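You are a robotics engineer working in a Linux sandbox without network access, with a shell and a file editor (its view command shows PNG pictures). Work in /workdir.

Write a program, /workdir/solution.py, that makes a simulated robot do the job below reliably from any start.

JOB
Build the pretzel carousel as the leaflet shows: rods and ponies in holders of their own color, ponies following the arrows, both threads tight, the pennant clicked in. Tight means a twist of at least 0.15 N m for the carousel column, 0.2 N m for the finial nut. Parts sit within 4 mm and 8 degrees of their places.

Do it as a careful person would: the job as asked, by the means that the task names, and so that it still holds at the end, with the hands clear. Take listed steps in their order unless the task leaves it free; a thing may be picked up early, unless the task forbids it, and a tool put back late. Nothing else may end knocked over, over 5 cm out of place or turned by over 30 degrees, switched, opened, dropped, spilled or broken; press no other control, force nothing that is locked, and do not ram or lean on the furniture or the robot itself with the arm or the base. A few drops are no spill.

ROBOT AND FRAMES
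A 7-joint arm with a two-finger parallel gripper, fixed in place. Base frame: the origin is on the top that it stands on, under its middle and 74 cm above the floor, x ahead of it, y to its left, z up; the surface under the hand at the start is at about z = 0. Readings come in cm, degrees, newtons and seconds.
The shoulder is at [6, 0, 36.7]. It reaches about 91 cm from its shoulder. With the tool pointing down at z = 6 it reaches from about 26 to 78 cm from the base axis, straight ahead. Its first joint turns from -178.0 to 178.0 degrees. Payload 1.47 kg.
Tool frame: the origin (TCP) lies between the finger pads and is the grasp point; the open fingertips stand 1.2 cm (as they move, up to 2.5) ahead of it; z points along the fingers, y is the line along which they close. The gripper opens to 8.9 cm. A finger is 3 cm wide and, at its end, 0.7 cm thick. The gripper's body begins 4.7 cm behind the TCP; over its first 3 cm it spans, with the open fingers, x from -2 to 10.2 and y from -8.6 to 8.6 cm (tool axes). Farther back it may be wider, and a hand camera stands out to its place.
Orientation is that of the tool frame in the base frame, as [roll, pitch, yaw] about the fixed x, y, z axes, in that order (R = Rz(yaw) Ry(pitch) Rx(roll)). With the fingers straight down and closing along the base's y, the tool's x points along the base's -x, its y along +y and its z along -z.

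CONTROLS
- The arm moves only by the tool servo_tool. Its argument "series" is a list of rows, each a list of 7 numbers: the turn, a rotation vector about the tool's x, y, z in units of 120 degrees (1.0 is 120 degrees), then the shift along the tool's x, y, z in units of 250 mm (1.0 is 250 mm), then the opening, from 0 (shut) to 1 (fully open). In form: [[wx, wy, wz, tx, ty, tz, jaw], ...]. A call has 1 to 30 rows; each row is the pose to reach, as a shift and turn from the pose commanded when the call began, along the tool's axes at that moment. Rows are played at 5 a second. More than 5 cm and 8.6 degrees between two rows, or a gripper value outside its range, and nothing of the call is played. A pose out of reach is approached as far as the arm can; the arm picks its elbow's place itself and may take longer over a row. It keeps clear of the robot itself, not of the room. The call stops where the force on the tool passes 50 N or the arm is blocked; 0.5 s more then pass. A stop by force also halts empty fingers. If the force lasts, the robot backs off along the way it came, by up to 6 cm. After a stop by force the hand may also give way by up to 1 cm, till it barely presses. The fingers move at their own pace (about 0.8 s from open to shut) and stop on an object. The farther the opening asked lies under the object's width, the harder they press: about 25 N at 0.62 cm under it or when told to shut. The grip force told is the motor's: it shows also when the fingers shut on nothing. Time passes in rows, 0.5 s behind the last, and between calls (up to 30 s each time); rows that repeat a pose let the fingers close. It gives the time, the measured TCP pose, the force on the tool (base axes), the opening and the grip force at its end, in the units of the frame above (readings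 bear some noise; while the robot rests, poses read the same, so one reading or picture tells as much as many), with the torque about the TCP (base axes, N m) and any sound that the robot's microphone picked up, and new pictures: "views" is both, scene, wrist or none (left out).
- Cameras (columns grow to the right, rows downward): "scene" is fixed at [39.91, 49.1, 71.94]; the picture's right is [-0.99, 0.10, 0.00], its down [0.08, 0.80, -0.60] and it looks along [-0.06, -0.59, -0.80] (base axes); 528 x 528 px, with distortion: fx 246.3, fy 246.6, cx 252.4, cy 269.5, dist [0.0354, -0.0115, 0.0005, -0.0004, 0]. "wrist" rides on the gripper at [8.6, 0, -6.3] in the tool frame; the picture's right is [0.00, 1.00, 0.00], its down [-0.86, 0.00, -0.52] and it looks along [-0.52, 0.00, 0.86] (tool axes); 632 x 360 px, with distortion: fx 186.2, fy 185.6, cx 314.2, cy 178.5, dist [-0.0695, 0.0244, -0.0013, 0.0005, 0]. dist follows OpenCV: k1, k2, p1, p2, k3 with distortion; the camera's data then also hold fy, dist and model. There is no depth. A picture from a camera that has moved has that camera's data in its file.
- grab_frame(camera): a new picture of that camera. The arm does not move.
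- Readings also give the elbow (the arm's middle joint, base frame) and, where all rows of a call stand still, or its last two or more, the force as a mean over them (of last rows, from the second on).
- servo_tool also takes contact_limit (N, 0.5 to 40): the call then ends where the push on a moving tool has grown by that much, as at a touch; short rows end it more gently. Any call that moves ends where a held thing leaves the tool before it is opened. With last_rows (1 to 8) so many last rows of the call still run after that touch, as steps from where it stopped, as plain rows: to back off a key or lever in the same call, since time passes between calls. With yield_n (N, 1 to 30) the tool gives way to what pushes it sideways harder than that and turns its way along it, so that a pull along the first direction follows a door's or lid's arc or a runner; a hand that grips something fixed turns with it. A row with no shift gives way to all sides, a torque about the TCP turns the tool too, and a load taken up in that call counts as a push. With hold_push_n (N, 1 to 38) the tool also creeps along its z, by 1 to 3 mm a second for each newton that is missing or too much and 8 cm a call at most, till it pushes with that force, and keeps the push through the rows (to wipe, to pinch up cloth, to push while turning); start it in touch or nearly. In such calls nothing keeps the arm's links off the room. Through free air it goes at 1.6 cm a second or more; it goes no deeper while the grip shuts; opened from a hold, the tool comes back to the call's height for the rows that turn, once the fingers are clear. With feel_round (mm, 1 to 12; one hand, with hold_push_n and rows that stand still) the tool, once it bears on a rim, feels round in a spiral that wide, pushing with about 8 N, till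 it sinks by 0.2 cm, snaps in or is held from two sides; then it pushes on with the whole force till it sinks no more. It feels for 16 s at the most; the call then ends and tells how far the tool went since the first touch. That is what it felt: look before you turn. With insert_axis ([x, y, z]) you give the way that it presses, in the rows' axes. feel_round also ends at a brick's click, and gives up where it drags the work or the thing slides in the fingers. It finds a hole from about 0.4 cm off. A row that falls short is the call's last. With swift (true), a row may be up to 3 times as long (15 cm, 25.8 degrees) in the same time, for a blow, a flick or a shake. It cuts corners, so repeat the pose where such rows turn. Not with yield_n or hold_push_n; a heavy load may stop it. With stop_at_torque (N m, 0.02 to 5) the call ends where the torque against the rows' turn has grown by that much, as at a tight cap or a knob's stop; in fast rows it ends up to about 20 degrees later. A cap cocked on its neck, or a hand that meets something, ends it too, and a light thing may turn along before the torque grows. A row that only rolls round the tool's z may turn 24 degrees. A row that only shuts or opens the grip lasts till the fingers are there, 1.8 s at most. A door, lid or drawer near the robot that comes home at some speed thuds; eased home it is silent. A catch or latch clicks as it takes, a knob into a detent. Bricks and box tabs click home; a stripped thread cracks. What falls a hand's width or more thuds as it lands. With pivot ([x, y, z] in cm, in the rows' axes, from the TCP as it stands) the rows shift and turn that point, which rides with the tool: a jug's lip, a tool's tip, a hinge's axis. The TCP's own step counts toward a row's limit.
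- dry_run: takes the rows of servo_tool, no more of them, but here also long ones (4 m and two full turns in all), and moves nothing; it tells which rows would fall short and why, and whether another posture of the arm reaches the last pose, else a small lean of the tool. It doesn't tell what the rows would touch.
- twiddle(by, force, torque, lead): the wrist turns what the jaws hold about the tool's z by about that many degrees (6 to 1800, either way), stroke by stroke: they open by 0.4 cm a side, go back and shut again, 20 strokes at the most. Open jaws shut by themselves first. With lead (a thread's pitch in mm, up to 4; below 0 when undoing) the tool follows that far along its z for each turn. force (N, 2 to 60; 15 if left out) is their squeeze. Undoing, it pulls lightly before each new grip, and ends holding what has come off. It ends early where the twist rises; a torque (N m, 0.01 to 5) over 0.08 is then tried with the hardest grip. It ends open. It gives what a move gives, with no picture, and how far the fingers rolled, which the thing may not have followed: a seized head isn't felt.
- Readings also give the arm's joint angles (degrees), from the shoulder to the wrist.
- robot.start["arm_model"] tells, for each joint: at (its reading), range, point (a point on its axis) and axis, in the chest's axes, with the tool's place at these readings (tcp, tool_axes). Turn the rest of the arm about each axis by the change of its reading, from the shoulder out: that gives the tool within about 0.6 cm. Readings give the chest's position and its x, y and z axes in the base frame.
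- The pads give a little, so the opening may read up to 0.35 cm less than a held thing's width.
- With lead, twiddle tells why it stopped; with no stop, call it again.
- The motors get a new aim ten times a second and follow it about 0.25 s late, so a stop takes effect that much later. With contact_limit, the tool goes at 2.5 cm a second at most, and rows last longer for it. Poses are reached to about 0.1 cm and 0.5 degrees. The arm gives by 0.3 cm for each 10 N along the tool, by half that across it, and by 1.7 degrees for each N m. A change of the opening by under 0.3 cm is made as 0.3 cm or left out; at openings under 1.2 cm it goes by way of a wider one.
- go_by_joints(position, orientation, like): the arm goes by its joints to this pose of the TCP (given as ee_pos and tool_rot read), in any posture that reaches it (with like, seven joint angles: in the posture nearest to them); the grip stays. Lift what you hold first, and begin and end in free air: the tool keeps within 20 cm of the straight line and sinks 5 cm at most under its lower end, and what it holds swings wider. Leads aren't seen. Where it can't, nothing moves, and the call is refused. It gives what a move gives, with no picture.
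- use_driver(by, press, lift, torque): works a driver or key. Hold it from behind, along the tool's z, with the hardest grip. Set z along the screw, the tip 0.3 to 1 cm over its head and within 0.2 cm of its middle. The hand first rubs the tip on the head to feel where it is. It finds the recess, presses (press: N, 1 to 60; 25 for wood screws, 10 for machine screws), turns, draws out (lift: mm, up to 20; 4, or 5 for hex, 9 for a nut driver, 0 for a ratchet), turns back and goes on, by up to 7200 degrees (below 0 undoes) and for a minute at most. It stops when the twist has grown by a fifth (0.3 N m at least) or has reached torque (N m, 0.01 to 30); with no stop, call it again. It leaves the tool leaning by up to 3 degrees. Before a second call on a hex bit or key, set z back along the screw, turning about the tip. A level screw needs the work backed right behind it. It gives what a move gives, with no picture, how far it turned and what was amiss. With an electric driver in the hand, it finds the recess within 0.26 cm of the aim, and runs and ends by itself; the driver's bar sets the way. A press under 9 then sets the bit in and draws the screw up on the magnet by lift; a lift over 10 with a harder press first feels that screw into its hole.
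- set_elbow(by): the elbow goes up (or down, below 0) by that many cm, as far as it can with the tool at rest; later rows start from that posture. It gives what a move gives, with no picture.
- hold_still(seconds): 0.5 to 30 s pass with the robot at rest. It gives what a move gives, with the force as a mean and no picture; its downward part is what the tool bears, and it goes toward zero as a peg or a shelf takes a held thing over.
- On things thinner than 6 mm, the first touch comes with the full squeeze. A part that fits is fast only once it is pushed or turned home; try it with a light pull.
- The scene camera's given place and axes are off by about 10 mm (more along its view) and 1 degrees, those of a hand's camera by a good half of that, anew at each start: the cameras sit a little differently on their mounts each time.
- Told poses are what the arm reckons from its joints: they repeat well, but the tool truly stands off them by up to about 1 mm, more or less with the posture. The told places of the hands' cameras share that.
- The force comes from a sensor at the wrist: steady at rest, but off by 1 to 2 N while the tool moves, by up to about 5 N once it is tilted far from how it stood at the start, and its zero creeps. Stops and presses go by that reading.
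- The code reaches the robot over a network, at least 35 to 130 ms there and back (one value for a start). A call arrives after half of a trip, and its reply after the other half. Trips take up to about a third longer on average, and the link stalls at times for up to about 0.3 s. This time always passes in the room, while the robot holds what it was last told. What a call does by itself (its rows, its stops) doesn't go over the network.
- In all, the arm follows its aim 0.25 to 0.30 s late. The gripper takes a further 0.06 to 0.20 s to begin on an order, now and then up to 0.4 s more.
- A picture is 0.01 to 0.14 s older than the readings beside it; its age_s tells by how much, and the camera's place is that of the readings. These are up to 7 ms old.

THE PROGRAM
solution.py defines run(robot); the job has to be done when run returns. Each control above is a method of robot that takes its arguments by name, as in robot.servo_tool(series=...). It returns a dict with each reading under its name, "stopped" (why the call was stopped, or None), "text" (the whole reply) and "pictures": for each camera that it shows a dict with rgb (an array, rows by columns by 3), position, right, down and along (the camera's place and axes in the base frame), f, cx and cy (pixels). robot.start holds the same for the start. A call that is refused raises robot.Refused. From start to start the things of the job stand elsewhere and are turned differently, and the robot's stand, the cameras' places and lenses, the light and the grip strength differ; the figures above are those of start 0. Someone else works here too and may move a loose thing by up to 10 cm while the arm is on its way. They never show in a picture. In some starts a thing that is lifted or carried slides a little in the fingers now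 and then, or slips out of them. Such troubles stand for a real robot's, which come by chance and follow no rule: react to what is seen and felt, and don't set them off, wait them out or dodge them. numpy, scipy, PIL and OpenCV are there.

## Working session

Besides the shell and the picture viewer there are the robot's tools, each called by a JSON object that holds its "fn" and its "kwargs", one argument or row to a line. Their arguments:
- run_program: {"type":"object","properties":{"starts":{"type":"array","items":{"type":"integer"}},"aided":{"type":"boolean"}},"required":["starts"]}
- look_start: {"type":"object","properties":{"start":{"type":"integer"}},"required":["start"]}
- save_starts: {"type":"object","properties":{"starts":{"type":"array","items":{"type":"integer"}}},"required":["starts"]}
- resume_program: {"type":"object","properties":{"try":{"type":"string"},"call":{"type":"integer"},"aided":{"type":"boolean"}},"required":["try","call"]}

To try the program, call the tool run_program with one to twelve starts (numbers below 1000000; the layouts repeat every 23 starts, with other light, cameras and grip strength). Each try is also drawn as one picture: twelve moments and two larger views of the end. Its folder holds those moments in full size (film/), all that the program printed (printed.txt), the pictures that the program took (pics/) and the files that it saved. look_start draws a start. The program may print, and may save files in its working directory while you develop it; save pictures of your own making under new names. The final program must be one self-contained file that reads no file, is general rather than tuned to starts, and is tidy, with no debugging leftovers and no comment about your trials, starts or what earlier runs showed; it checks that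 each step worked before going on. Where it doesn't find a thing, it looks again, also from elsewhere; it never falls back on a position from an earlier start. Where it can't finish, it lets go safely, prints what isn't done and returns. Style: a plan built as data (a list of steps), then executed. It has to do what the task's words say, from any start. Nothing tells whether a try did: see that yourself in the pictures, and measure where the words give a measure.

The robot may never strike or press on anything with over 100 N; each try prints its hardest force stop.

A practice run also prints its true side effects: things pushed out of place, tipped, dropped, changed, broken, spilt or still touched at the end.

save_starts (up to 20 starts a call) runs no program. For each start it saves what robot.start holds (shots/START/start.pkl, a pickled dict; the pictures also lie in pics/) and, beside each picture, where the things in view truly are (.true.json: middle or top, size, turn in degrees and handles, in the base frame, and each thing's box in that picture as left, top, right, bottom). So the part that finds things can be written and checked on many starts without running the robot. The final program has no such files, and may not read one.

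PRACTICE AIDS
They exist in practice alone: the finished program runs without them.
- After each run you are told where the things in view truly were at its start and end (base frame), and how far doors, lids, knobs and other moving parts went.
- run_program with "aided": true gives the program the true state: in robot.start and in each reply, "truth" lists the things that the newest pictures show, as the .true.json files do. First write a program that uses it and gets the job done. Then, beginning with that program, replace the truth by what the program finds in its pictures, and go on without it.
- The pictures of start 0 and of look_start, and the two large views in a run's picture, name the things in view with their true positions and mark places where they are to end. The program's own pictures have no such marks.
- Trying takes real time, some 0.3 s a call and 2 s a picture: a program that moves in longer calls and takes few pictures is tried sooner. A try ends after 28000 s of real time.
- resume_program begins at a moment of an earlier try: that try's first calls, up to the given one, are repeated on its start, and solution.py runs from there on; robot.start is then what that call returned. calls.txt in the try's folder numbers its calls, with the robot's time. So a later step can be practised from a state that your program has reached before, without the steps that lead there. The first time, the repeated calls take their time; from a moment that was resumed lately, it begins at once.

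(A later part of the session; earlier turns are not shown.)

```bash
cd /workdir && ls && wc -l src/*.py && cat src/i_motion.py
```

```text
__pycache__
c1.py
c2.py
cal007.pkl
ctx.py
dev.py
devrun.py
drift.pkl
drift2.pkl
dv.py
e0.txt
e1.py
e1.txt
ed.py
ep.py
ep2.sh
fake.py
fore.pkl
geo.py
hand.pkl
hand2.pkl
hand3.pkl
held032.pkl
lg.py
lib.py
lib_old.py
lo
m2.py
m3.py
m4.py
m5.py
m6.py
m7.py
m8.py
m9.py
meas.py
mk.sh
mont.py
mounts024.pkl
ov.py
pairs.pkl
pics
poke.pkl
probe_marker.py
ref.pkl
refu.pkl
runs
shots
sol_dev.py
sol_drop.py
sol_peek.py
solution.py
sq.sh
src
src_038
src_041
src_042
src_044
src_046
src_049
src_051
src_052
src_060
src_061
st_a.txt
st_b.txt
start0
t_arm.py
t_cal.py
t_clear.py
t_col.py
t_dq.py
t_drift.py
t_drift2.py
t_edge.py
t_end.py
t_find.py
t_flat.py
t_fore.py
t_g.py
t_gap.py
t_gr.py
t_hand.py
t_hand2.py
t_hand3.py
t_held.py
t_hit.py
t_ik.py
t_ins.py
t_job.py
t_last.py
t_lo.py
t_lo2.py
t_lo3.py
t_lo4.py
t_lo5.py
t_loc.py
t_loc0.py
t_loc2.py
t_los.py
t_map.py
t_miss.py
t_moved.py
t_nog.py
t_ov.py
t_pen.py
t_perch.py
t_plan.py
t_pn.py
t_pn2.py
t_poke.py
t_pred.py
t_pw.py
t_rack.py
t_ref.py
t_ref2.py
t_refu.py
t_refu2.py
t_refu3.py
t_refu4.py
t_route.py
t_scene.py
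t_see.py
t_self.py
t_self2.py
t_slide.py
t_spot.py
t_stock.py
t_stock2.py
t_stock3.py
t_study.py
t_survey.py
t_tray.py
t_tray2.py
t_unused.py
t_wall.py
t_way.py
t_weak.py
t_why.py
t_wr.py
t_x.py
t_y.py
tray.pkl
v
x_grip.py
xl.py
    38 src/0_head.py
   157 src/a_kin.py
   153 src/b_solids.py
   105 src/c_view.py
    94 src/d_body.py
    52 src/e_table.py
   258 src/f_shapes.py
   231 src/g_fit.py
   131 src/h_search.py
   140 src/i_motion.py
    74 src/j_arm.py
    66 src/k_mover.py
   278 src/l_eyes.py
   271 src/m_plan.py
   245 src/n_hands.py
    62 src/p_kit.py
   193 src/q_job.py
  2548 total
# ---------------------------------------------------------------- postures and routes

BRANCHES = [(0, 0), (30, 0), (-30, 0), (60, 0), (-60, 0), (85, 0), (-85, 0), (30, 1), (-30, 1), (60, 1), (-60, 1)]
LEAST_SLACK = np.array([8, 8, 8, 3.5, 10, 12, 12])
WRIST_BEND = 145.0
JUMP = 12.0
FOLD_MARGIN = 1.8
ARM_MARGIN = 2.5
TRAVEL_MARGIN = 2.2
WIDE_BERTH = 3.0


def padded(balls, margin):
    return balls + (0, 0, 0, margin)


def hand_balls(width, load=np.zeros((0, 4))):
    return np.r_[finger_balls(width), palm_balls(width), load]


class Motion:
    """Finds postures and routes that keep the arm, and the balls that ride on its tool, off given blocks.
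    All margins are scaled by 'caution'."""

    def __init__(self, start):
        self.kin, self.caution = Kinematics(start), 1.0
        self.kin.limits[5, 1] = min(self.kin.limits[5, 1], WRIST_BEND)

    def fold(self, Q):
        """How far the forearm and the wrist are from meeting the shoulder."""
        P, upper, outer = arm_centres(self.kin.links(Q)), ARM_LINKS <= 1, ARM_LINKS >= 4
        apart = ARM_BALLS[upper, 3:] + ARM_BALLS[outer, 3] + 1.2
        return (np.linalg.norm(P[:, upper, None] - P[:, None, outer], axis=3) - apart).min(axis=(1, 2))

    def within_limits(self, Q):
        return (self.kin.slack(Q) > LEAST_SLACK * self.caution).all(axis=-1) & (self.fold(Q) > FOLD_MARGIN * self.caution)

    def strain(self, Q):
        """Cost of postures: near a limit or a singularity the arm is apt to swing its elbow."""
        tight = np.maximum(0, 1 - np.c_[self.kin.slack(Q) / LEAST_SLACK, self.fold(Q) / FOLD_MARGIN] / 3).sum(axis=-1)
        return (2.5 * tight + np.abs(Q[..., 2]) / 45 + 1.2 * (np.abs(Q[..., 4]) > 100)
                + 1.5 * np.maximum(0, 1 - np.abs(Q[..., 5]) / 20) + 2 * np.maximum(0, 1 - Q[..., 3] / 40))

    def postures(self, goals):
        """For each goal, its postures as (strain, joints), the easiest first."""
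        found = [[] for _ in goals]
        for roll, flip in BRANCHES if len(goals) else ():
            Q, ok = self.kin.solve(goals, roll, flip)
            strain = self.strain(Q)
            for k in np.flatnonzero(ok & self.within_limits(Q)):
                found[k].append((strain[k], Q[k]))
        return [sorted(options, key=first) for options in found]

    def spare(self, q, riders, blocks):
        """Room to spare in one posture; below 0 something is too near."""
        links = self.kin.links(q[None])[0]
        arm = np.c_[arm_centres(links), ARM_BALLS[:, 3]]
        riders = moved_balls(links[6] @ self.kin.tool, riders)
        trunk, outer = arm[ARM_LINKS <= 2], np.r_[arm[ARM_LINKS == 5], riders[::3]]
        own = (np.linalg.norm(trunk[:, None, :3] - outer[:, :3], axis=2) - trunk[:, 3:] - outer[:, 3]).min()
        own = min(own - 1.0, self.fold(q[None])[0] - 0.5)
        return min(blocks.gap(padded(arm[ARM_LINKS > 0], ARM_MARGIN * max(self.caution, 0.8))), blocks.gap(riders), own)

    def swing(self, a, b):
        """Postures on the way from a to b, close enough to miss nothing between them."""
        n = math.ceil(np.abs(b - a) @ (0.8, 0.8, 0.5, 0.6, 0.35, 0.35, 0.15) / 1.5) + 1
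        return np.linspace(a, b, n + 1)

    def toll(self, a, b, floors, riders, obstacles, blocks):
        """Extra cost of the swing from a to b: infinite where the room to spare sinks under the floors of its two ends.
        The middle of a long swing strays the most, so there it should also give the obstacles a wide berth."""
        Q = self.swing(a, b)
        floor = np.linspace(*floors, len(Q))
        if any(self.spare(Q[k], riders, blocks) < floor[k] for k in np.random.default_rng(0).permutation(len(Q))):
            return np.inf
        wished = floor + min(WIDE_BERTH, 0.04 * len(Q)) * np.sin(np.linspace(0, math.pi, len(Q)))
        gaps = [obstacles.gap(moved_balls(T, riders)) for T in self.kin.forward(Q)]
        return 100 * max(0, *(wished - gaps))

    def route(self, a, b, riders, obstacles, blocks, escapes):
        """Postures to pass on the way from a to b, b included; None where there is no way.
        The blocks are the obstacles and whatever else is to be kept out of."""
        riders = padded(riders, TRAVEL_MARGIN - 0.4)
        nodes = np.array([a, b] + self.vias(a, b, riders, blocks, escapes))
        floors = np.r_[[min(0, self.spare(q, riders, blocks) - 0.2) for q in (a, b)], np.zeros(len(nodes) - 2)]
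        cost = np.linalg.norm((nodes[:, None] - nodes) * (1, 1, 0.6, 0.8, 0.6, 0.6, 0.4), axis=2) + 25
        rated = np.zeros(cost.shape, bool)
        for left in range(150 + 3 * escapes, -1, -1):
            _, before = dijkstra(cost if left else np.where(rated, cost, np.inf), indices=1, return_predecessors=True)
            if before[0] < 0:
                break
            path = [0]
            while path[-1] != 1:
                path.append(before[path[-1]])
            fresh = [(i, j) for i, j in zip(path, path[1:]) if not rated[i, j]]
            if not fresh:
                return list(nodes[path[1:]])
            for i, j in fresh:
                rated[i, j] = rated[j, i] = True
                cost[[i, j], [j, i]] += self.toll(nodes[i], nodes[j], floors[[i, j]], riders, obstacles, blocks)
                if np.isinf(cost[i, j]):
                    break
        return None

    def vias(self, a, b, riders, blocks, escapes):
        """Free postures that a route may use: both ends raised or drawn in, some scattered between them,
        and so many escapes scattered round each end."""
        seeds, goals, rng = [], [], np.random.default_rng(1)
        for q in (a, b, (a + b) / 2):
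            T = self.kin.forward(q)[0]
            out = (T[:3, 3] - self.kin.shoulder) * (1, 1, 0)
            for rise, pull in itertools.product((6, 13, 22, 32), (0, 0.6)):
                seeds.append(q)
                goals.append(shifted(T, rise * UP + pull * (42 / norm(out) - 1) * out))
        Q, ok = self.kin.refine(seeds, np.array(goals))
        Q = Q[ok]
        if len(Q):
            mixes = np.where(rng.random((60, 7)) < 0.5, Q[rng.integers(len(Q), size=60)], Q[rng.integers(len(Q), size=60)])
            Q = np.r_[Q, mixes + rng.normal(0, 12, (60, 7))]
        Q = np.r_[Q, np.repeat([a, b], escapes, axis=0) + rng.normal(0, 18, (2 * escapes, 7))]
        return [q for q in Q[(self.kin.slack(Q) > 3).all(axis=1)] if self.spare(q, riders, blocks) > 0.3]

    def legs(self, a, b):
        """The swing from a to b, cut into legs over which the tool stays near a straight line."""
        P = self.kin.forward(np.linspace(a, b, 9))[:, :3, 3]
        astray = np.linalg.norm(P - np.linspace(P[0], P[-1], 9), axis=1).max()
        if astray < 14 and P[:, 2].min() > min(P[0, 2], P[-1, 2]) - 3:
            return [b]
        return self.legs(a, (a + b) / 2) + self.legs((a + b) / 2, b)

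    def along(self, q, poses):
        """The postures that the arm takes as its tool follows poses from q, as far as it can without a jump."""
        for pose in poses:
            Q, ok = self.kin.refine([q], pose[None], range(7))
            if not (ok & self.within_limits(Q))[0] or np.abs(Q - q).max() > JUMP:
                return
            q = Q[0]
            yield q
```

```bash
cd /workdir && cat src/a_kin.py src/j_arm.py src/k_mover.py
```

```text
# ---------------------------------------------------------------- frames

UP = np.array([0.0, 0.0, 1.0])
first = operator.itemgetter(0)


def rot(axis, deg):
    """Rotation matrix about 'x', 'y' or 'z'."""
    c, s = math.cos(math.radians(deg)), math.sin(math.radians(deg))
    if axis == "x":
        return np.array([[1, 0, 0], [0, c, -s], [0, s, c]])
    if axis == "y":
        return np.array([[c, 0, s], [0, 1, 0], [-s, 0, c]])
    return np.array([[c, -s, 0], [s, c, 0], [0, 0, 1]])


def frame(p=(0, 0, 0), R=None):
    T = np.eye(4)
    T[:3, 3] = p
    if R is not None:
        T[:3, :3] = R
    return T


def flat(x, y, yaw=0.0, z=0.0):
    """Frame of something that stands upright."""
    return frame((x, y, z), rot("z", yaw))


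def inv(T):
    return frame(-T[:3, :3].T @ T[:3, 3], T[:3, :3].T)


def apply(T, P):
    return np.asarray(P, float) @ T[:3, :3].T + T[:3, 3]


def shifted(T, d):
    return frame(T[:3, 3] + d, T[:3, :3])


def heading(v):
    return math.degrees(math.atan2(v[1], v[0]))


def yaw_of(T):
    return heading(T[:3, 0])


def wrap(deg, period=360.0):
    return (deg + period / 2) % period - period / 2


def polar(r, deg, z=0.0):
    return np.array([r * math.cos(math.radians(deg)), r * math.sin(math.radians(deg)), z])


def norm(v):
    return float(np.linalg.norm(v))


def turn_between(A, B):
    """Angle between two frames, in degrees."""
    return math.degrees(math.acos(np.clip((np.trace(A[:3, :3].T @ B[:3, :3]) - 1) / 2, -1, 1)))


def twist(x):
    """Frame from a shift and a rotation vector in degrees."""
    return frame(x[:3], Rotation.from_rotvec(x[3:], degrees=True).as_matrix())


def untwist(T):
    return np.r_[T[:3, 3], Rotation.from_matrix(T[:3, :3]).as_rotvec(degrees=True)]


def hand_pose(p, side, lean=0.0):
    """Tool frame at p. The camera stands toward the heading 'side'; lean > 0 tips the hand toward it."""
    return frame(p, rot("z", side) @ rot("y", lean) @ np.diag([1.0, -1.0, -1.0]))


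# ---------------------------------------------------------------- kinematics

class Kinematics:
    """Batched forward and inverse kinematics from the robot's own arm model."""

    def __init__(self, start):
        model = start["arm_model"]
        chest = np.array(start["chest position"], float)
        self.limits = np.array(model["range"], float)
        self.axes = np.array(model["axis"], float)
        self.axes /= np.linalg.norm(self.axes, axis=1, keepdims=True)
        self.points = np.array(model["point"], float) + chest
        u, _, vt = np.linalg.svd(np.array(model["tool_axes"], float).T)
        self.tool = frame(np.array(model["tcp"], float) + chest, u @ vt)
        links = self.links(-np.array([model["at"]], float))[0]
        self.axes = np.einsum("jab,jb->ja", links[:, :3, :3], self.axes)
        self.points = np.einsum("jab,jb->ja", links[:, :3, :3], self.points) + links[:, :3, 3]
        self.tool = links[6] @ self.tool
        self.shoulder = self.points[0]

    def links(self, Q):
        """Motion of each link from the posture with all joints at zero: (n, 7, 4, 4)."""
        a = np.radians(Q)[..., None, None]
        K = np.cross(np.eye(3)[None], self.axes[:, None, :])
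        R = np.eye(3) + np.sin(a) * K + (1 - np.cos(a)) * (K @ K)
        T = np.zeros((len(Q), 7, 4, 4))
        T[..., :3, :3] = R
        T[..., :3, 3] = self.points - (R @ self.points[..., None])[..., 0]
        T[..., 3, 3] = 1
        for j in range(1, 7):
            T[:, j] = T[:, j - 1] @ T[:, j]
        return T

    def forward(self, Q):
        return self.links(np.atleast_2d(Q))[:, 6] @ self.tool

    def refine(self, Q, goals, free=(0, 1, 3, 4, 5, 6)):
        """Newton steps toward the goals, as a rule with the upper arm's roll held; gives postures and success."""
        Q = np.array(Q, float)
        error = np.zeros(len(Q))
        todo = np.arange(len(Q))
        for _ in range(25):
            L = self.links(Q[todo])
            T = L[:, 6] @ self.tool
            G = goals[todo]
            e = np.c_[G[:, :3, 3] - T[:, :3, 3],
                      20 * Rotation.from_matrix(G[:, :3, :3] @ T[:, :3, :3].transpose(0, 2, 1)).as_rotvec()]
            error[todo] = np.linalg.norm(e, axis=1)
            left = error[todo] > 0.02
            if not left.any():
                break
            todo, L, T, e = todo[left], L[left], T[left], e[left]
            w = (L[..., :3, :3] @ self.axes[..., None])[..., 0]
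            o = (L[..., :3, :3] @ self.points[..., None])[..., 0] + L[..., :3, 3]
            J = np.concatenate([np.cross(w, T[:, None, :3, 3] - o), 20 * w], axis=2)[:, free]
            step = np.linalg.solve(J @ J.transpose(0, 2, 1) + 0.5 * np.eye(len(free)), J @ e[..., None])[..., 0]
            step *= np.minimum(1, 0.6 / (np.abs(step).max(axis=1, keepdims=True) + 1e-9))
            Q[np.ix_(todo, free)] += np.degrees(step)
        return Q, error < 0.05

    def solve(self, goals, roll=0.0, flip=0):
        """Postures with the elbow up that reach the goals; flip = 1 or -1 turns the wrist over."""
        goals = np.asarray(goals)
        d = goals[:, :3, 3] - 18 * goals[:, :3, 2] - self.shoulder
        Q = np.tile([0.0, 15.0, roll, 110.0, 150.0 * flip, -50.0 if flip else 55.0, 0.0], (len(goals), 1))
        Q[:, 0] = np.degrees(np.arctan2(d[:, 1], d[:, 0])) - roll
        M = self.forward(Q)[:, :3, :3].transpose(0, 2, 1) @ goals[:, :3, :3]
        Q[:, 6] = np.degrees(np.arctan2(M[:, 1, 0] - M[:, 0, 1], M[:, 0, 0] + M[:, 1, 1]))
        Q, ok = self.refine(Q, goals)
        Q[:, [0, 1, 4, 5, 6]] = wrap(Q[:, [0, 1, 4, 5, 6]])
        return Q, ok

    def slack(self, Q):
        """Degrees left to each joint's nearer limit."""
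        return np.minimum(Q - self.limits[:, 0], self.limits[:, 1] - Q)


# ---------------------------------------------------------------- the arm

class Arm:
    """The robot's controls in terms of frames, with the latest readings. It is the host of what it holds."""

    def __init__(self, robot):
        self.robot, self.reading, self.guests, self.clicks, self.arrived = robot, robot.start, [], 0, True
        self.asked, self.asked_width = self.T, min(robot.start["gripper_width"], FULL_OPENING)

    @property
    def T(self):
        return frame(self.reading["ee_pos"], Rotation.from_euler("xyz", self.reading["tool_rot"], degrees=True).as_matrix())

    @property
    def joints(self):
        return np.array(self.reading["joint angles"], float)

    @property
    def width(self):
        return self.reading["gripper_width"]

    @property
    def force(self):
        return np.array(self.reading["contact_force"], float)

    def call(self, control, asked=None, **arguments):
        """Uses a control; 'asked' is the pose that it leaves commanded, where that is known."""
        try:
            self.reading = getattr(self.robot, control)(**arguments)
        except self.robot.Refused as refusal:
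            raise Trouble(f"{control} was refused: {refusal}") from refusal
        there = asked is not None and norm((asked - self.T)[:3, 3]) < 0.4 and turn_between(asked, self.T) < 2
        self.arrived = there and not self.reading["stopped"]
        self.asked = asked if self.arrived else self.T
        self.clicks += any(line.startswith("heard") and ("snap" in line or "click" in line)
                           for line in self.reading["text"].splitlines())
        return self.reading

    def play(self, rows, **options):
        """Plays rows of a shift (cm) and a turn (degrees) in the tool's frame; tells whether it got to their end."""
        series = [[*map(float, np.r_[row[3:] / 120, row[:3] / 25]), self.asked_width / FULL_OPENING] for row in rows]
        self.call("servo_tool", self.asked @ twist(rows[-1]), series=series, views="none", **options)
        return self.arrived

    def slide(self, goal, step=3.0, turn=6.0, **options):
        """Moves the tool straight to the goal; tells whether it got there without a stop."""
        for _ in range(6):
            way = untwist(inv(self.asked) @ goal)
            n = max(1, math.ceil(norm(way[:3]) / step), math.ceil(norm(way[3:]) / turn))
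            rows = [way * k / n for k in range(1, min(n, 29) + 1)]
            if not self.play(rows + rows[-1:], **options):
                break
            if n <= 29:
                return True
        return False

    def roll(self, angle):
        """Turns the last joint by an angle, the long way round if need be."""
        self.play(np.linspace(np.zeros(6), (0, 0, 0, 0, 0, angle), 2 + int(abs(angle) / 13)))

    def set_jaws(self, width):
        self.asked_width = min(max(width, 0.0), FULL_OPENING)
        self.play([np.zeros(6)])

    def swing(self, goal, posture):
        yaw = yaw_of(goal)
        R = rot("z", -yaw) @ goal[:3, :3]
        orientation = [heading((R[1, 1], -R[1, 2])), heading((R[0, 0], -R[2, 0])), yaw]
        self.call("go_by_joints", goal, position=goal[:3, 3].tolist(), orientation=orientation, like=posture.tolist())

    def picture(self, camera="wrist"):
        return self.robot.grab_frame(camera=camera)["pictures"][camera]


# ---------------------------------------------------------------- travel

CRUISE = 15.0
ESCAPES = 150


def lowest(T, balls):
    return (apply(T, balls[:, :3])[:, 2] - balls[:, 3]).min()


class Mover:
    """Takes the hand and its load through free air, over all loose things where it can."""

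    def __init__(self, arm, motion, scene):
        self.arm, self.motion, self.scene = arm, motion, scene

    def riders(self):
        loads = [moved_balls(load.local, load.shape.balls) for load in self.arm.guests]
        return np.concatenate([hand_balls(round(self.arm.width, 1))] + loads)

    def fits(self, posture):
        return self.motion.spare(posture, padded(self.riders(), TRAVEL_MARGIN), self.scene.obstacles()) > 0.3

    def stops(self, goal, posture, escapes):
        """The postures to pass before the given one, or None where there is no way."""
        here, riders, blocks = self.arm.joints, self.riders(), self.scene.obstacles()
        floor = box(-200, 200, -200, 200, -1, min(CRUISE, lowest(self.arm.T, riders), lowest(goal, riders)) - TRAVEL_MARGIN)
        attempts = [(blocks + floor, 0), (blocks, 0)] + [(blocks, escapes)] * bool(escapes)
        route = next(filter(None, (self.motion.route(here, posture, riders, blocks, *terms) for terms in attempts)), None)
        return route and [q for a, b in zip([here] + route, route) for q in self.motion.legs(a, b)][:-1]

    def go(self, goal, posture, escapes=ESCAPES):
        """Tells whether there was a way. Where the arm takes another posture than planned, the rest is planned anew."""
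        for _ in range(4):
            stops = self.stops(goal, posture, escapes)
            if stops is None:
                break
            if all(self.swing(q) for q in stops):
                self.swing(posture, goal)
                return True
        return False

    def go_to_any(self, places, escapes=0):
        """Goes to the first of the places (tool pose, posture) that is free and has a way; tells whether one had."""
        free = (place for place in places if self.fits(place[1]))
        return any(self.go(*place, escapes) for place in itertools.islice(free, 4))

    def retreat(self):
        """Raises the hand well clear, as far as the arm readily can."""
        poses = [shifted(self.arm.T, z * UP) for z in range(2, 15, 2)]
        self.go_to_any(list(zip(poses, self.motion.along(self.arm.joints, poses)))[::-1])

    def swing(self, posture, goal=None, halvings=3):
        """Goes to a posture by the joints, in two halves where the robot refuses; tells whether it took that posture."""
        try:
            self.arm.swing(self.motion.kin.forward(posture)[0] if goal is None else goal, posture)
        except Trouble:
            if not halvings:
                raise
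            self.swing((self.arm.joints + posture) / 2, None, halvings - 1)
            self.swing(posture, goal, halvings - 1)
        if self.arm.reading["stopped"]:
            raise Trouble(f"the arm was stopped on its way: {self.arm.reading['stopped']}")
        return np.abs(self.arm.joints - posture).max() < 35
```

```bash
cd /workdir && cat src/m_plan.py
```

```text
# ---------------------------------------------------------------- choosing grips

# 'path' runs from the tool's pose at the thing by way of the gate, where the load is free, into the open.
Stance = collections.namedtuple("Stance", "path posture turn")
Move = collections.namedtuple("Move", "cost grip seat stances")

# Costs: of a move that needs no second thought, of a new grip, of shifting the base, of a step that can't be done.
EASY, REGRIP, SHIFT, NO_WAY = 8.0, 4.0, 3.0, 100.0
HOVER = 4.5


def awkwardness(T, shoulder):
    """How far a place is from the handiest distance to the arm."""
    return abs(norm((T[:3, 3] - shoulder)[:2]) - 45)


class Stances:
    """The ways to hold a thing at one place, by grip and turn. They are worked out only as far as they matter."""

    def __init__(self, planner, thing, grips, seat=None, near=None):
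        self.motion, self.thing = planner.motion, thing
        self.blocks = planner.scene.obstacles(thing.family())
        self.lift = (seat or thing.seat or Seat(None, None)).lift
        self.spins = bool(seat and seat.spins)
        places = [(turn, seat_pose(seat, turn)) for turn in seat.turns] if seat else [(0, thing.T)]
        known, self.ways = {}, []
        self.index = np.zeros((len(grips), len(places)), int)
        for (i, grip), (j, (turn, T)) in itertools.product(enumerate(grips), enumerate(places)):
            key = (grip.opening, *np.round((T @ grip.pose)[:3].ravel() + 1e-4, 2))
            if key not in known:
                known[key] = len(self.ways)
                self.ways.append((grip, T))
            self.index[i, j] = known[key]
        self.turns = [turn for turn, _ in places]
        tools = [T @ grip.pose for grip, T in self.ways]
        self.postures = [sorted(((strain + planner.mistrust(tool) + (0 if near is None else norm(q - near) / 150), q)
                                 for strain, q in options), key=first)
                         for tool, options in zip(tools, self.motion.postures(tools))]
        self.cost = np.array([options[0][0] if options else np.inf for options in self.postures])
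        self.cramp, self.paths = {}, {}

    def work_out(self, k):
        """Takes way k one stage further; tells whether it was already worked out in full."""
        if k in self.paths:
            return True
        if k not in self.cramp:
            self.cramp[k] = self.crampedness(*self.ways[k])
        else:
            path = self.way_out(*self.ways[k], self.postures[k][0][1])
            if path:
                self.paths[k] = path
            else:
                del self.postures[k][0]
        self.cost[k] = self.postures[k][0][0] + self.cramp[k] if self.postures[k] else np.inf
        return False

    def crampedness(self, grip, T):
        tool, own = T @ grip.pose, self.thing.shape.blocks.moved(T)
        fingers = moved_balls(tool, np.r_[finger_balls(grip.opening), finger_balls(grip.width)])
        palm = np.r_[palm_balls(grip.opening), palm_balls(grip.width)]
        finger_gap, palm_gap = self.blocks.gap(fingers), self.blocks.gap(moved_balls(tool, palm))
        if self.spins:
            palm_gap = min(self.blocks.gap(moved_balls(tool @ flat(0, 0, turn), palm)) for turn in range(0, 360, 20)) - 0.6
        palm_gap = min(palm_gap, own.gap(moved_balls(tool, palm)) + 0.2)
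        if finger_gap < 0.1 - grip.brush or palm_gap < 0.4 * self.motion.caution:
            return np.inf
        return 30 * max(0, 0.1 - finger_gap) + 2 * max(0, 1 - finger_gap / 0.6) + 2 * max(0, 1 - palm_gap / 1.5)

    def way_out(self, grip, T, q):
        """The path and its last posture, if it is free both for the open hand and for the loaded one.
        On a path that runs sideways, the open fingers have to keep well off the thing itself."""
        tool = T @ grip.pose
        load = moved_balls(inv(grip.pose), self.thing.shape.balls)
        empty, shut, loaded = hand_balls(grip.opening), hand_balls(grip.width), hand_balls(grip.width, load)
        own = self.thing.shape.blocks.moved(T)
        around = self.blocks + own
        up = T[:3, 2] if self.lift >= OUT_OF_GUIDE else UP
        rise = [shifted(tool, h * up) for h in np.linspace(0, self.lift, math.ceil(self.lift / 1.2) + 1)]
        outward = (tool[:3, 3] - self.motion.kin.shoulder) * (1, 1, 0)
        handier = outward / norm(outward) * np.sign(45 - norm(outward))

        def free(posture, riders, margin):
            return (self.motion.spare(posture, padded(empty, margin), around) > 0
                    and self.motion.spare(posture, padded(riders, margin), self.blocks) > 0)

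        slants = [(climb * UP + aside * handier, 0.4) for climb, aside in ((0.8, 0.6), (0.6, 0.8))]
        for direction, leeway in [(UP, 0), (-tool[:3, 2], 0)] + slants:
            poses = rise + [shifted(rise[-1], s * direction) for s in np.arange(1.2, 20, 1.2)]
            passed = []
            for k, (pose, posture) in enumerate(zip(poses, self.motion.along(q, poses))):
                grazes = k >= len(rise) and own.gap(moved_balls(pose, finger_balls(grip.opening))) < leeway - grip.brush
                if grazes or not free(posture, loaded if k >= len(rise) else shut, 0.05 - grip.brush):
                    break
                passed.append((pose, posture))
                if lowest(pose, loaded) > CRUISE and k >= len(rise) and free(posture, loaded, TRAVEL_MARGIN):
                    break
            if len(passed) < len(rise):
                return None
            for pose, posture in passed[:len(rise) - 1:-1]:
                if free(posture, loaded, TRAVEL_MARGIN):
                    return [tool, rise[-1], pose], posture
        return None

    def best(self):
        """For each grip, its cheapest way so far."""
        return self.index[np.arange(len(self.index)), self.cost[self.index].argmin(axis=1)]

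    def joints(self, ways):
        return np.array([self.postures[k][0][1] if self.postures[k] else np.zeros(7) for k in ways])

    def stance(self, i, k):
        return Stance(*self.paths[k], self.turns[list(self.index[i]).index(k)])


def cheapest(grips, seat, *places):
    """The cheapest grip that serves at all the places, or None. A long swing between them counts against it."""
    while grips:
        ways = [place.best() for place in places]
        total = np.array([grip.cost for grip in grips]) + sum(place.cost[k] for place, k in zip(places, ways))
        swings = np.diff([place.joints(k) for place, k in zip(places, ways)], axis=0)
        i = int(np.argmin(total + np.linalg.norm(swings, axis=2).sum(axis=0) / 90))
        if not np.isfinite(total[i]):
            break
        if all(place.work_out(k[i]) for place, k in zip(places, ways)):
            return Move(total[i], grips[i], seat, [place.stance(i, k[i]) for place, k in zip(places, ways)])
    return None


def suited(grips, seat):
    """The grips that serve at a seat: where the thing is to be spun, only those along its axis."""
    return [grip for grip in grips if grip.pose[2, 2] < -0.998 or not seat.spins]


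class Planner:
    """Chooses how to take a thing to its seat, if need be by way of another place."""

    def __init__(self, motion, scene):
        self.motion, self.scene, self.failed = motion, scene, []

    def mistrust(self, tool):
        """Extra cost for a tool pose like one that has led to trouble."""
        return 2 * sum(norm((tool - other)[:3, 3]) < 2 and turn_between(tool, other) < 12 for other in self.failed) ** 2

    def hold(self, thing, grips, seat=None, near=None):
        """How to hold a thing at a seat, or where it is."""
        return cheapest(grips, seat, Stances(self, thing, grips, seat, near))

    def at_seat(self, thing, seat, near=None):
        return self.hold(thing, suited(thing.shape.rests["upright"].grips, seat), seat, near)

    def sweep(self, thing, tool, q, opening):
        """The tool's poses as it turns clockwise about a thing's axis, as far as there is room for that."""
        axis, blocks, hand = frame(thing.T[:3, 3]), self.scene.obstacles([thing]), palm_balls(opening)
        poses = [axis @ flat(0, 0, -angle) @ inv(axis) @ tool for angle in range(0, 37, 3)]
        postures, _ = self.motion.kin.refine([q] * len(poses), np.array(poses), range(7))
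        room = np.array([self.motion.spare(posture, hand, blocks) for posture in postures])
        return poses[1:np.cumprod(room > min(0.6, room[0] - 0.3)).sum()]

    def hold_to_turn(self, thing, grips, near):
        """How to hold a thing where it is, with as much room as can be had for turning it."""
        def cost(move):
            (tool, _, _), posture, _ = move.stances[0]
            return move.cost - len(self.sweep(thing, tool, posture, move.grip.opening))

        return min(filter(None, (self.hold(thing, [grip], near=near) for grip in grips)), key=cost, default=None)

    def transfer(self, thing, seat, known, near=None):
        """How to take a thing straight to a seat. 'known' keeps the stances at both places for later calls."""
        grips, places = suited(thing.grips(), seat), []
        for place, T, joints in ((None, thing.T, near), (seat, seat_pose(seat, seat.turns[0]), None)):
            key = (thing.rest, len(grips), place is None, T.tobytes())
            known[key] = known.get(key) or Stances(self, thing, grips, place, joints)
            places.append(known[key])
        return cheapest(grips, seat, *places)

    def stopovers(self, thing, rest):
        """Seats where a thing can be put down for a new grip; each way round counts as one where that matters."""
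        shoulder, berths = self.motion.kin.shoulder, [seat for seat in thing.berths if seat.rest == rest]
        free = sorted(self.scene.vacant(berths, thing), key=lambda seat: awkwardness(seat_pose(seat), shoulder))
        if len(thing.shape.turns) == 1:
            free = [seat._replace(turns=(turn,)) for seat in free for turn in seat.turns if turn % 45 == 0]
        return free if berths else list(itertools.islice(self.scene.spots(thing, shoulder, rest), 4))

    def next_move(self, thing, seat, near=None):
        """The first move toward the seat, with a cost for the whole way; None if there is no way.
        On that way a thing may be stood up, and be put down elsewhere once as it lies and once as it stands."""
        known = {}

        def search(joints, may_shift):
            best = self.transfer(thing, seat, known, joints)
            for rest in ["upright"] * (thing.rest != "upright") + [thing.rest] * may_shift:
                stands_up = rest != thing.rest
                for stopover in self.stopovers(thing, rest):
                    if best and best.cost < (EASY if best.seat is seat else EASY + REGRIP):
                        return best
                    move = self.transfer(thing, stopover, known, joints)
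                    if not move or (best and move.cost + REGRIP >= best.cost):
                        continue
                    with in_thought([thing]):
                        thing.settle(stopover, move.stances[1].turn)
                        onward = search(None, stands_up)
                    if onward and (not best or onward.cost + REGRIP < best.cost):
                        best = move._replace(cost=max(move.cost, onward.cost) + REGRIP)
            return best

        hopeful = self.transfer(thing, seat, known, near) or (self.at_seat(thing, seat) and self.hold(thing, thing.grips()))
        return search(near, True) if hopeful else None

    def snatch(self, thing, near):
        """How to pick a loose thing up roughly where it lies askew, hemmed in or at a bad distance; the move has no seat."""
        handy = self.scene.roomy(thing) and awkwardness(thing.T, self.motion.kin.shoulder) < 18
        if thing.host or (thing.grips() and (len(thing.shape.rests) == 1 or handy)):
            return None
        return self.hold(thing, [grip for grip in thing.shape.rough if (thing.T @ grip.pose)[2, 2] < -0.3], near=near)

    def put_down(self, thing, grip, seat, near, misses):
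        """How to bring a thing that is in the hand to the seat, or else to a holder or the table. After every two
        misses one more of these is passed over; for a pony also the stalls, which are as tight as the slots."""
        choices = [[seat] if seat and suited([grip], seat) else [], self.stopovers(thing, "upright")]
        choices += [self.stopovers(thing, rest) for rest in thing.shape.rests if rest != "upright"]
        places = itertools.chain(*choices[misses // 2 * (1 + (thing.shape is PONY)):])
        return next(filter(None, (self.hold(thing, [grip], place, near) for place in places)), None)

    def lay_downs(self, thing, riders, near):
        """Tool poses and postures that hold a thing over the bare table as nearly at rest as they can, the best first."""
        name = list(thing.shape.rests)[-1]
        ups = np.array([rest.pose[2, :3] for key, rest in thing.shape.rests.items() if key != "upright"] or [UP])
        spots = itertools.islice(self.scene.spots(thing, self.motion.kin.shoulder, name), 0, 5, 2)
        tools = [hand_pose(seat.pose[:3, 3], side, lean) @ frame(R=rot("x", roll))
                 for seat, side, lean, roll in itertools.product(spots, ROUND[::2], LEANS[:5], (0, -20, 20))]
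        tools = [shifted(tool, (HOVER - lowest(tool, riders)) * UP) for tool in tools]
        options = [(strain + self.mistrust(tool) + norm(q - near) / 100 - 12 * max(ups @ (tool @ thing.local)[2, :3])
                    + 2 * lowest(tool @ thing.local, thing.shape.balls), tool, q)
                   for tool, postures in zip(tools, self.motion.postures(tools)) for strain, q in postures]
        return [option[1:] for option in sorted(options, key=first)]

    def toil(self, steps, seats_only=False, enough=np.inf):
        """How much harder than easy the steps would be, as the scene stands."""
        total = 0.0
        with in_thought([step.thing for step in steps]):
            for thing, seat in ((step.thing, step.seat) for step in steps):
                if total < enough and not seats_only:
                    move = self.next_move(thing, seat)
                    total += max(0, move.cost - EASY - REGRIP * (move.seat is not seat)) if move else NO_WAY
                elif total < enough and (seat.spins or thing.shape is PONY):
                    move = self.at_seat(thing, seat)
                    total += max(0, move.cost - EASY / 2) if move else NO_WAY
                thing.settle(seat, seat.turns[0])
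        return total

    def better_site(self, base, steps):
        """A seat for the base at which the steps are much easier than where it stands, or None."""
        bound = self.toil(steps, seats_only=True) - SHIFT
        sites = [Seat(None, base.T), *itertools.islice(self.scene.spots(base, self.motion.kin.shoulder, apart=5), 30)]
        ranked = []
        for turn, site in itertools.product((0, 20, -20, 10, -10, 30), sites):
            if bound > 0 and sum(cost < 1 for cost, _ in ranked) < 3:
                with in_thought([base]):
                    base.settle(site, turn)
                    ranked.append((self.toil(steps, True, min(bound, NO_WAY)), site._replace(turns=(turn,))))
        ranked = [site for cost, site in sorted(ranked, key=lambda rank: int(rank[0])) if cost < min(bound, NO_WAY)]
        best, least = None, self.toil(steps) - SHIFT if ranked else 0
        for site in itertools.islice((site for site in ranked if least > 0 and self.transfer(base, site, {})), 4):
            with in_thought([base]):
                base.settle(site, site.turns[0])
                cost = self.toil(steps, enough=least)
            if cost < least:
                best, least = site, cost - SHIFT
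        return best
```

```bash
cd /workdir && cat src/n_hands.py
```

```text
# ---------------------------------------------------------------- taking and putting

TOUCH = 3.0
BUMP = 7.0
NUDGES = [(0, 0, 0), (0.13, 0, 0), (-0.13, 0, 0), (0, 0.13, 0), (0, -0.13, 0), (0.24, 0, 0), (-0.24, 0, 0)]


class Hands:
    """Takes things and puts them in their seats, by sight and by touch."""

    def __init__(self, eyes, planner):
        self.eyes, self.planner, self.mover, self.arm = eyes, planner, eyes.mover, eyes.arm
        self.grip, self.misses, self.last_aim, self.way_back = Grip(np.eye(4), 0, 0), 0, np.eye(4), []

    def checked(self, goal):
        """The goal, provided it is near enough to the one that was planned for."""
        if norm((goal - self.last_aim)[:3, 3]) > 1.2 or turn_between(goal, self.last_aim) > 9:
            raise Trouble("things don't stand as planned")
        return goal

    def come_down(self, stance, aim):
        """Follows a stance's path down to its gate, toward the tool pose that aim() makes out; gives that pose."""
        tool, gate, clear = stance.path
        self.last_aim = tool
        if not self.mover.go(clear, stance.posture):
            raise NoWay("there is no free way")
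        lift, out = (gate - tool)[:3, 3], (clear - gate)[:3, 3]
        self.way_back = [clear[:3, 3]]
        for offset in (lift + out * np.clip((3.5 - lift[2]) / norm(out), 0, 1), lift):
            goal = self.checked(aim())
            self.arm.slide(shifted(goal, offset), contact_limit=BUMP)
            if norm((self.arm.T - shifted(goal, offset))[:3, 3]) > 1.2:
                raise Trouble("something is in the way")
        self.way_back.insert(0, goal[:3, 3] + lift)
        return goal

    def withdraw(self):
        """Goes back the way the hand came; where the arm is in its own way, with the elbow set anew."""
        while self.way_back:
            goal = frame(self.way_back.pop(0), self.arm.asked[:3, :3])
            for rise in (6, -12, None):
                if self.arm.slide(goal, 1.2) or self.arm.reading["stopped"] or not rise:
                    break
                with contextlib.suppress(Trouble):
                    self.arm.call("set_elbow", self.arm.asked, by=rise)

    def enclose(self, thing, grip, stance):
        """Brings the open fingers round a thing."""
        def aim():
            self.eyes.track(thing, [self.eyes.look()])
            return thing.T @ grip.pose

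        self.arm.set_jaws(grip.opening)
        goal = self.come_down(stance, aim)
        if not self.arm.slide(goal, 0.4, contact_limit=TOUCH + 1) and norm((self.arm.T - goal)[:3, 3]) > 0.25 + grip.brush:
            raise Trouble(f"the fingers don't get round the {thing}", thing)
        self.grip = grip

    def holds(self):
        return abs(self.arm.width - self.grip.width) < 0.45 and self.arm.reading["gripper_force"] > 3

    def shut(self, thing):
        self.arm.set_jaws(self.grip.width - thing.shape.squeeze)
        if not self.holds():
            raise Missing(thing)

    def take(self, thing, grip, stance):
        self.enclose(thing, grip, stance)
        unloaded = self.arm.force[2]
        self.shut(thing)
        gripped = self.arm.T
        if thing.host and thing.host.shape is TRAY:
            self.arm.slide(frame(self.way_back[0], self.arm.asked[:3, :3]), 1.2)
            if unloaded - self.arm.force[2] > 1.15:
                self.arm.slide(gripped, 0.4, contact_limit=BUMP)
                raise Trouble(f"the {thing} is stuck in the {thing.host}", thing)
        off = untwist(inv(gripped) @ thing.T @ grip.pose) * (1, 0, 1, 0, 1, 0)
        thing.put(twist(off) @ inv(grip.pose) @ flat(0, 0, grip.swivel), self.arm, thing.rest)
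        self.misses = 0
        self.withdraw()
        self.check_hold(thing)

    def check_hold(self, thing):
        if not self.holds():
            raise Missing(thing)

    def height_over(self, goal):
        return (self.arm.T - goal)[2, 3]

    def touch_down(self, thing, goal, depth):
        """Goes down till the held thing bears; tells whether that is near the goal."""
        for push, pace in ((TOUCH, 0.1 if thing.shape is PONY else 0.25), (TOUCH + 1, 0.1)):
            if self.arm.slide(shifted(goal, -UP), pace, contact_limit=push):
                raise Trouble(f"nothing bears the {thing}")
            self.check_hold(thing)
            if self.height_over(goal) < depth / 2:
                return True
        return False

    def poke_round(self, thing, aim, seat):
        """Lifts the held thing off the rim and tries places close by; tells whether it went in."""
        for nudge in NUDGES:
            self.arm.slide(shifted(self.arm.asked, 0.5 * UP))
            target = shifted(self.checked(aim()), seat_pose(seat)[:3, :3] @ nudge)
            self.arm.slide(shifted(target, max(self.height_over(target), seat.depth + 0.3) * UP), contact_limit=BUMP)
            if self.touch_down(thing, target, seat.depth):
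                return True
        return False

    def feel_round(self, thing, aim, seat):
        """Rubs the held thing round on the rim; tells whether it went in, though it may have slid in the fingers.
        Where the pennant drops off the outside of its narrow rim, its foot stood farther to that side than it seemed."""
        goal, start = aim(), self.arm.T
        for _ in range(3):
            self.arm.play([np.zeros(6)] * 3, hold_push_n=5, feel_round=4, insert_axis=(-self.arm.T[2, :3]).tolist())
            self.check_hold(thing)
            went = (self.arm.T - start)[:3, 3]
            if thing.shape is PENNANT and -went[2] > seat.depth + 0.25 and norm(went[:2]) > 0.25:
                thing.local = inv(self.arm.T) @ shifted(thing.T, polar(0.4, heading(went)))
                return False
            if self.height_over(goal) < (1.8 if thing.shape in SLIM and self.arm.reading["stopped"] else seat.depth / 2):
                return True
        return False

    def lower(self, thing, seat, stance):
        """Lets the held thing down till it bears in the seat; gives its turn there."""
        turn = min(seat.turns, key=lambda turn: turn_between(seat_pose(seat, turn) @ inv(thing.local), stance.path[0]))

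        def goal():
            return seat_pose(seat, turn) @ inv(thing.local)

        def aim():
            self.check_hold(thing)
            views = [self.eyes.look()]
            self.eyes.track_in_hand(thing, views)
            if seat.host and seat.host.shape in CARRIERS:
                self.eyes.track(seat.host, views, seat_pose(seat)[:3, 3])
            return shifted(goal(), self.eyes.hole_offset(seat, views))

        if seat.host and thing.shape in (GUIDE, CANOPY):
            self.eyes.track(seat.host, self.eyes.views_of(seat.host.T[:3, 3], 38, lean=0))
        self.come_down(stance, aim)
        if not self.touch_down(thing, goal(), seat.depth) and self.height_over(aim()) > (seat.depth / 2 if seat.host else 2.5):
            search = self.poke_round if thing.shape is PONY else self.feel_round
            if not (seat.host and search(thing, aim, seat)):
                raise Trouble(f"the {thing} doesn't go in", seat.host)
        return turn

    def let_go(self, thing, seat, turn):
        thing.settle(seat, turn)
        self.arm.set_jaws(self.grip.opening)
        self.withdraw()

    def lay_down(self, thing):
        """Lays the held thing on the bare table, however it is held."""
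        if not self.mover.go_to_any(self.planner.lay_downs(thing, self.mover.riders(), self.arm.joints), ESCAPES):
            raise NoWay(f"there is no place for the {thing}")
        self.last_aim, self.way_back = self.arm.T, [self.arm.T[:3, 3] + 2 * UP]
        self.release_below()

    def release_below(self):
        """Goes straight down till the hand or its load bears, lets go there and withdraws."""
        self.arm.slide(shifted(self.arm.T, -self.arm.T[2, 3] * UP), 0.4, contact_limit=TOUCH)
        self.arm.slide(shifted(self.arm.T, (0.15 if self.holds() else 1.5) * UP))
        self.arm.set_jaws(self.grip.opening)
        for thing in self.arm.guests[:]:
            thing.lay(thing.T)
        self.withdraw()

    def plan_put_down(self, thing, seat):
        return self.planner.put_down(thing, self.grip._replace(pose=inv(thing.local)), seat, self.arm.joints, self.misses)

    def bring(self, thing, seat):
        """Takes a thing to its seat, by way of other places where it needs a new grip. Ends with it still held."""
        self.set_aside(keep=thing)
        for _ in range(6):
            if thing.held:
                move = self.plan_put_down(thing, seat)
            else:
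                move = self.planner.next_move(thing, seat, self.arm.joints) or self.planner.snatch(thing, self.arm.joints)
                if not move:
                    break
                self.take(thing, move.grip, move.stances[0])
            if move and move.seat is seat:
                return self.lower(thing, seat, move.stances[-1])
            self.put_away(thing, move)
        raise NoWay(f"no grip serves for the {thing}", None if thing.host else thing)

    def put_away(self, thing, move):
        """Puts the held thing into the move's seat, or on the table where there is none; there it is looked at anew."""
        if move and move.seat:
            self.let_go(thing, move.seat, self.lower(thing, move.seat, move.stances[-1]))
        else:
            self.lay_down(thing)
        if not thing.host:
            self.eyes.locate(thing, [])

    def set_aside(self, keep=None):
        """Frees the hand of what it holds."""
        for thing in [thing for thing in self.arm.guests if thing is not keep]:
            self.put_away(thing, self.plan_put_down(thing, None))

    def back_out(self):
        """Breaks off what the hand was at; gives the thing that has left it, if one has."""
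        dropped = None if self.holds() else next(iter(self.arm.guests), None)
        if self.arm.asked_width < self.grip.width and (dropped or not self.arm.guests):
            self.arm.set_jaws(self.grip.opening)
        if not dropped:
            self.planner.failed.append(self.last_aim)
            self.misses += 1
        self.withdraw()
        return dropped

    def press(self, force, most, done=lambda: False):
        """Pushes straight down, bit by bit, till done, or till the force or the longest way is reached."""
        start, zero = self.arm.T, self.arm.force[2]
        step = np.r_[-0.1 * start[2, :3], np.zeros(3)]
        for _ in range(25):
            if done() or self.arm.force[2] - zero > force or (start - self.arm.T)[2, 3] > most:
                break
            self.arm.play([step, step])

    def wrench(self, thing, enough):
        """Turns the enclosed thing clockwise about its axis till the twist is enough; gives the twist that was felt."""
        def twist_now():
            lever = (self.arm.T - thing.T)[:3, 3] / 100
            return self.arm.reading["torque"][2] + np.cross(lever, self.arm.force)[2]

        def twist_at_rest():
            self.arm.play([np.zeros(6)])
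            return twist_now()

        zero, felt = np.mean([twist_at_rest() for _ in range(4)]), [0.0, 0.0]
        self.shut(thing)
        start = shifted(self.arm.T, -0.1 * UP)
        for pose in self.planner.sweep(thing, start, self.arm.joints, self.grip.opening):
            self.arm.slide(pose, turn=1.6)
            felt.append(twist_now() - zero)
            if sorted(felt)[-2] > enough:
                break
        self.arm.set_jaws(self.grip.opening)
        self.arm.slide(shifted(start, 0.1 * UP))
        return sorted(felt)[-2]
```

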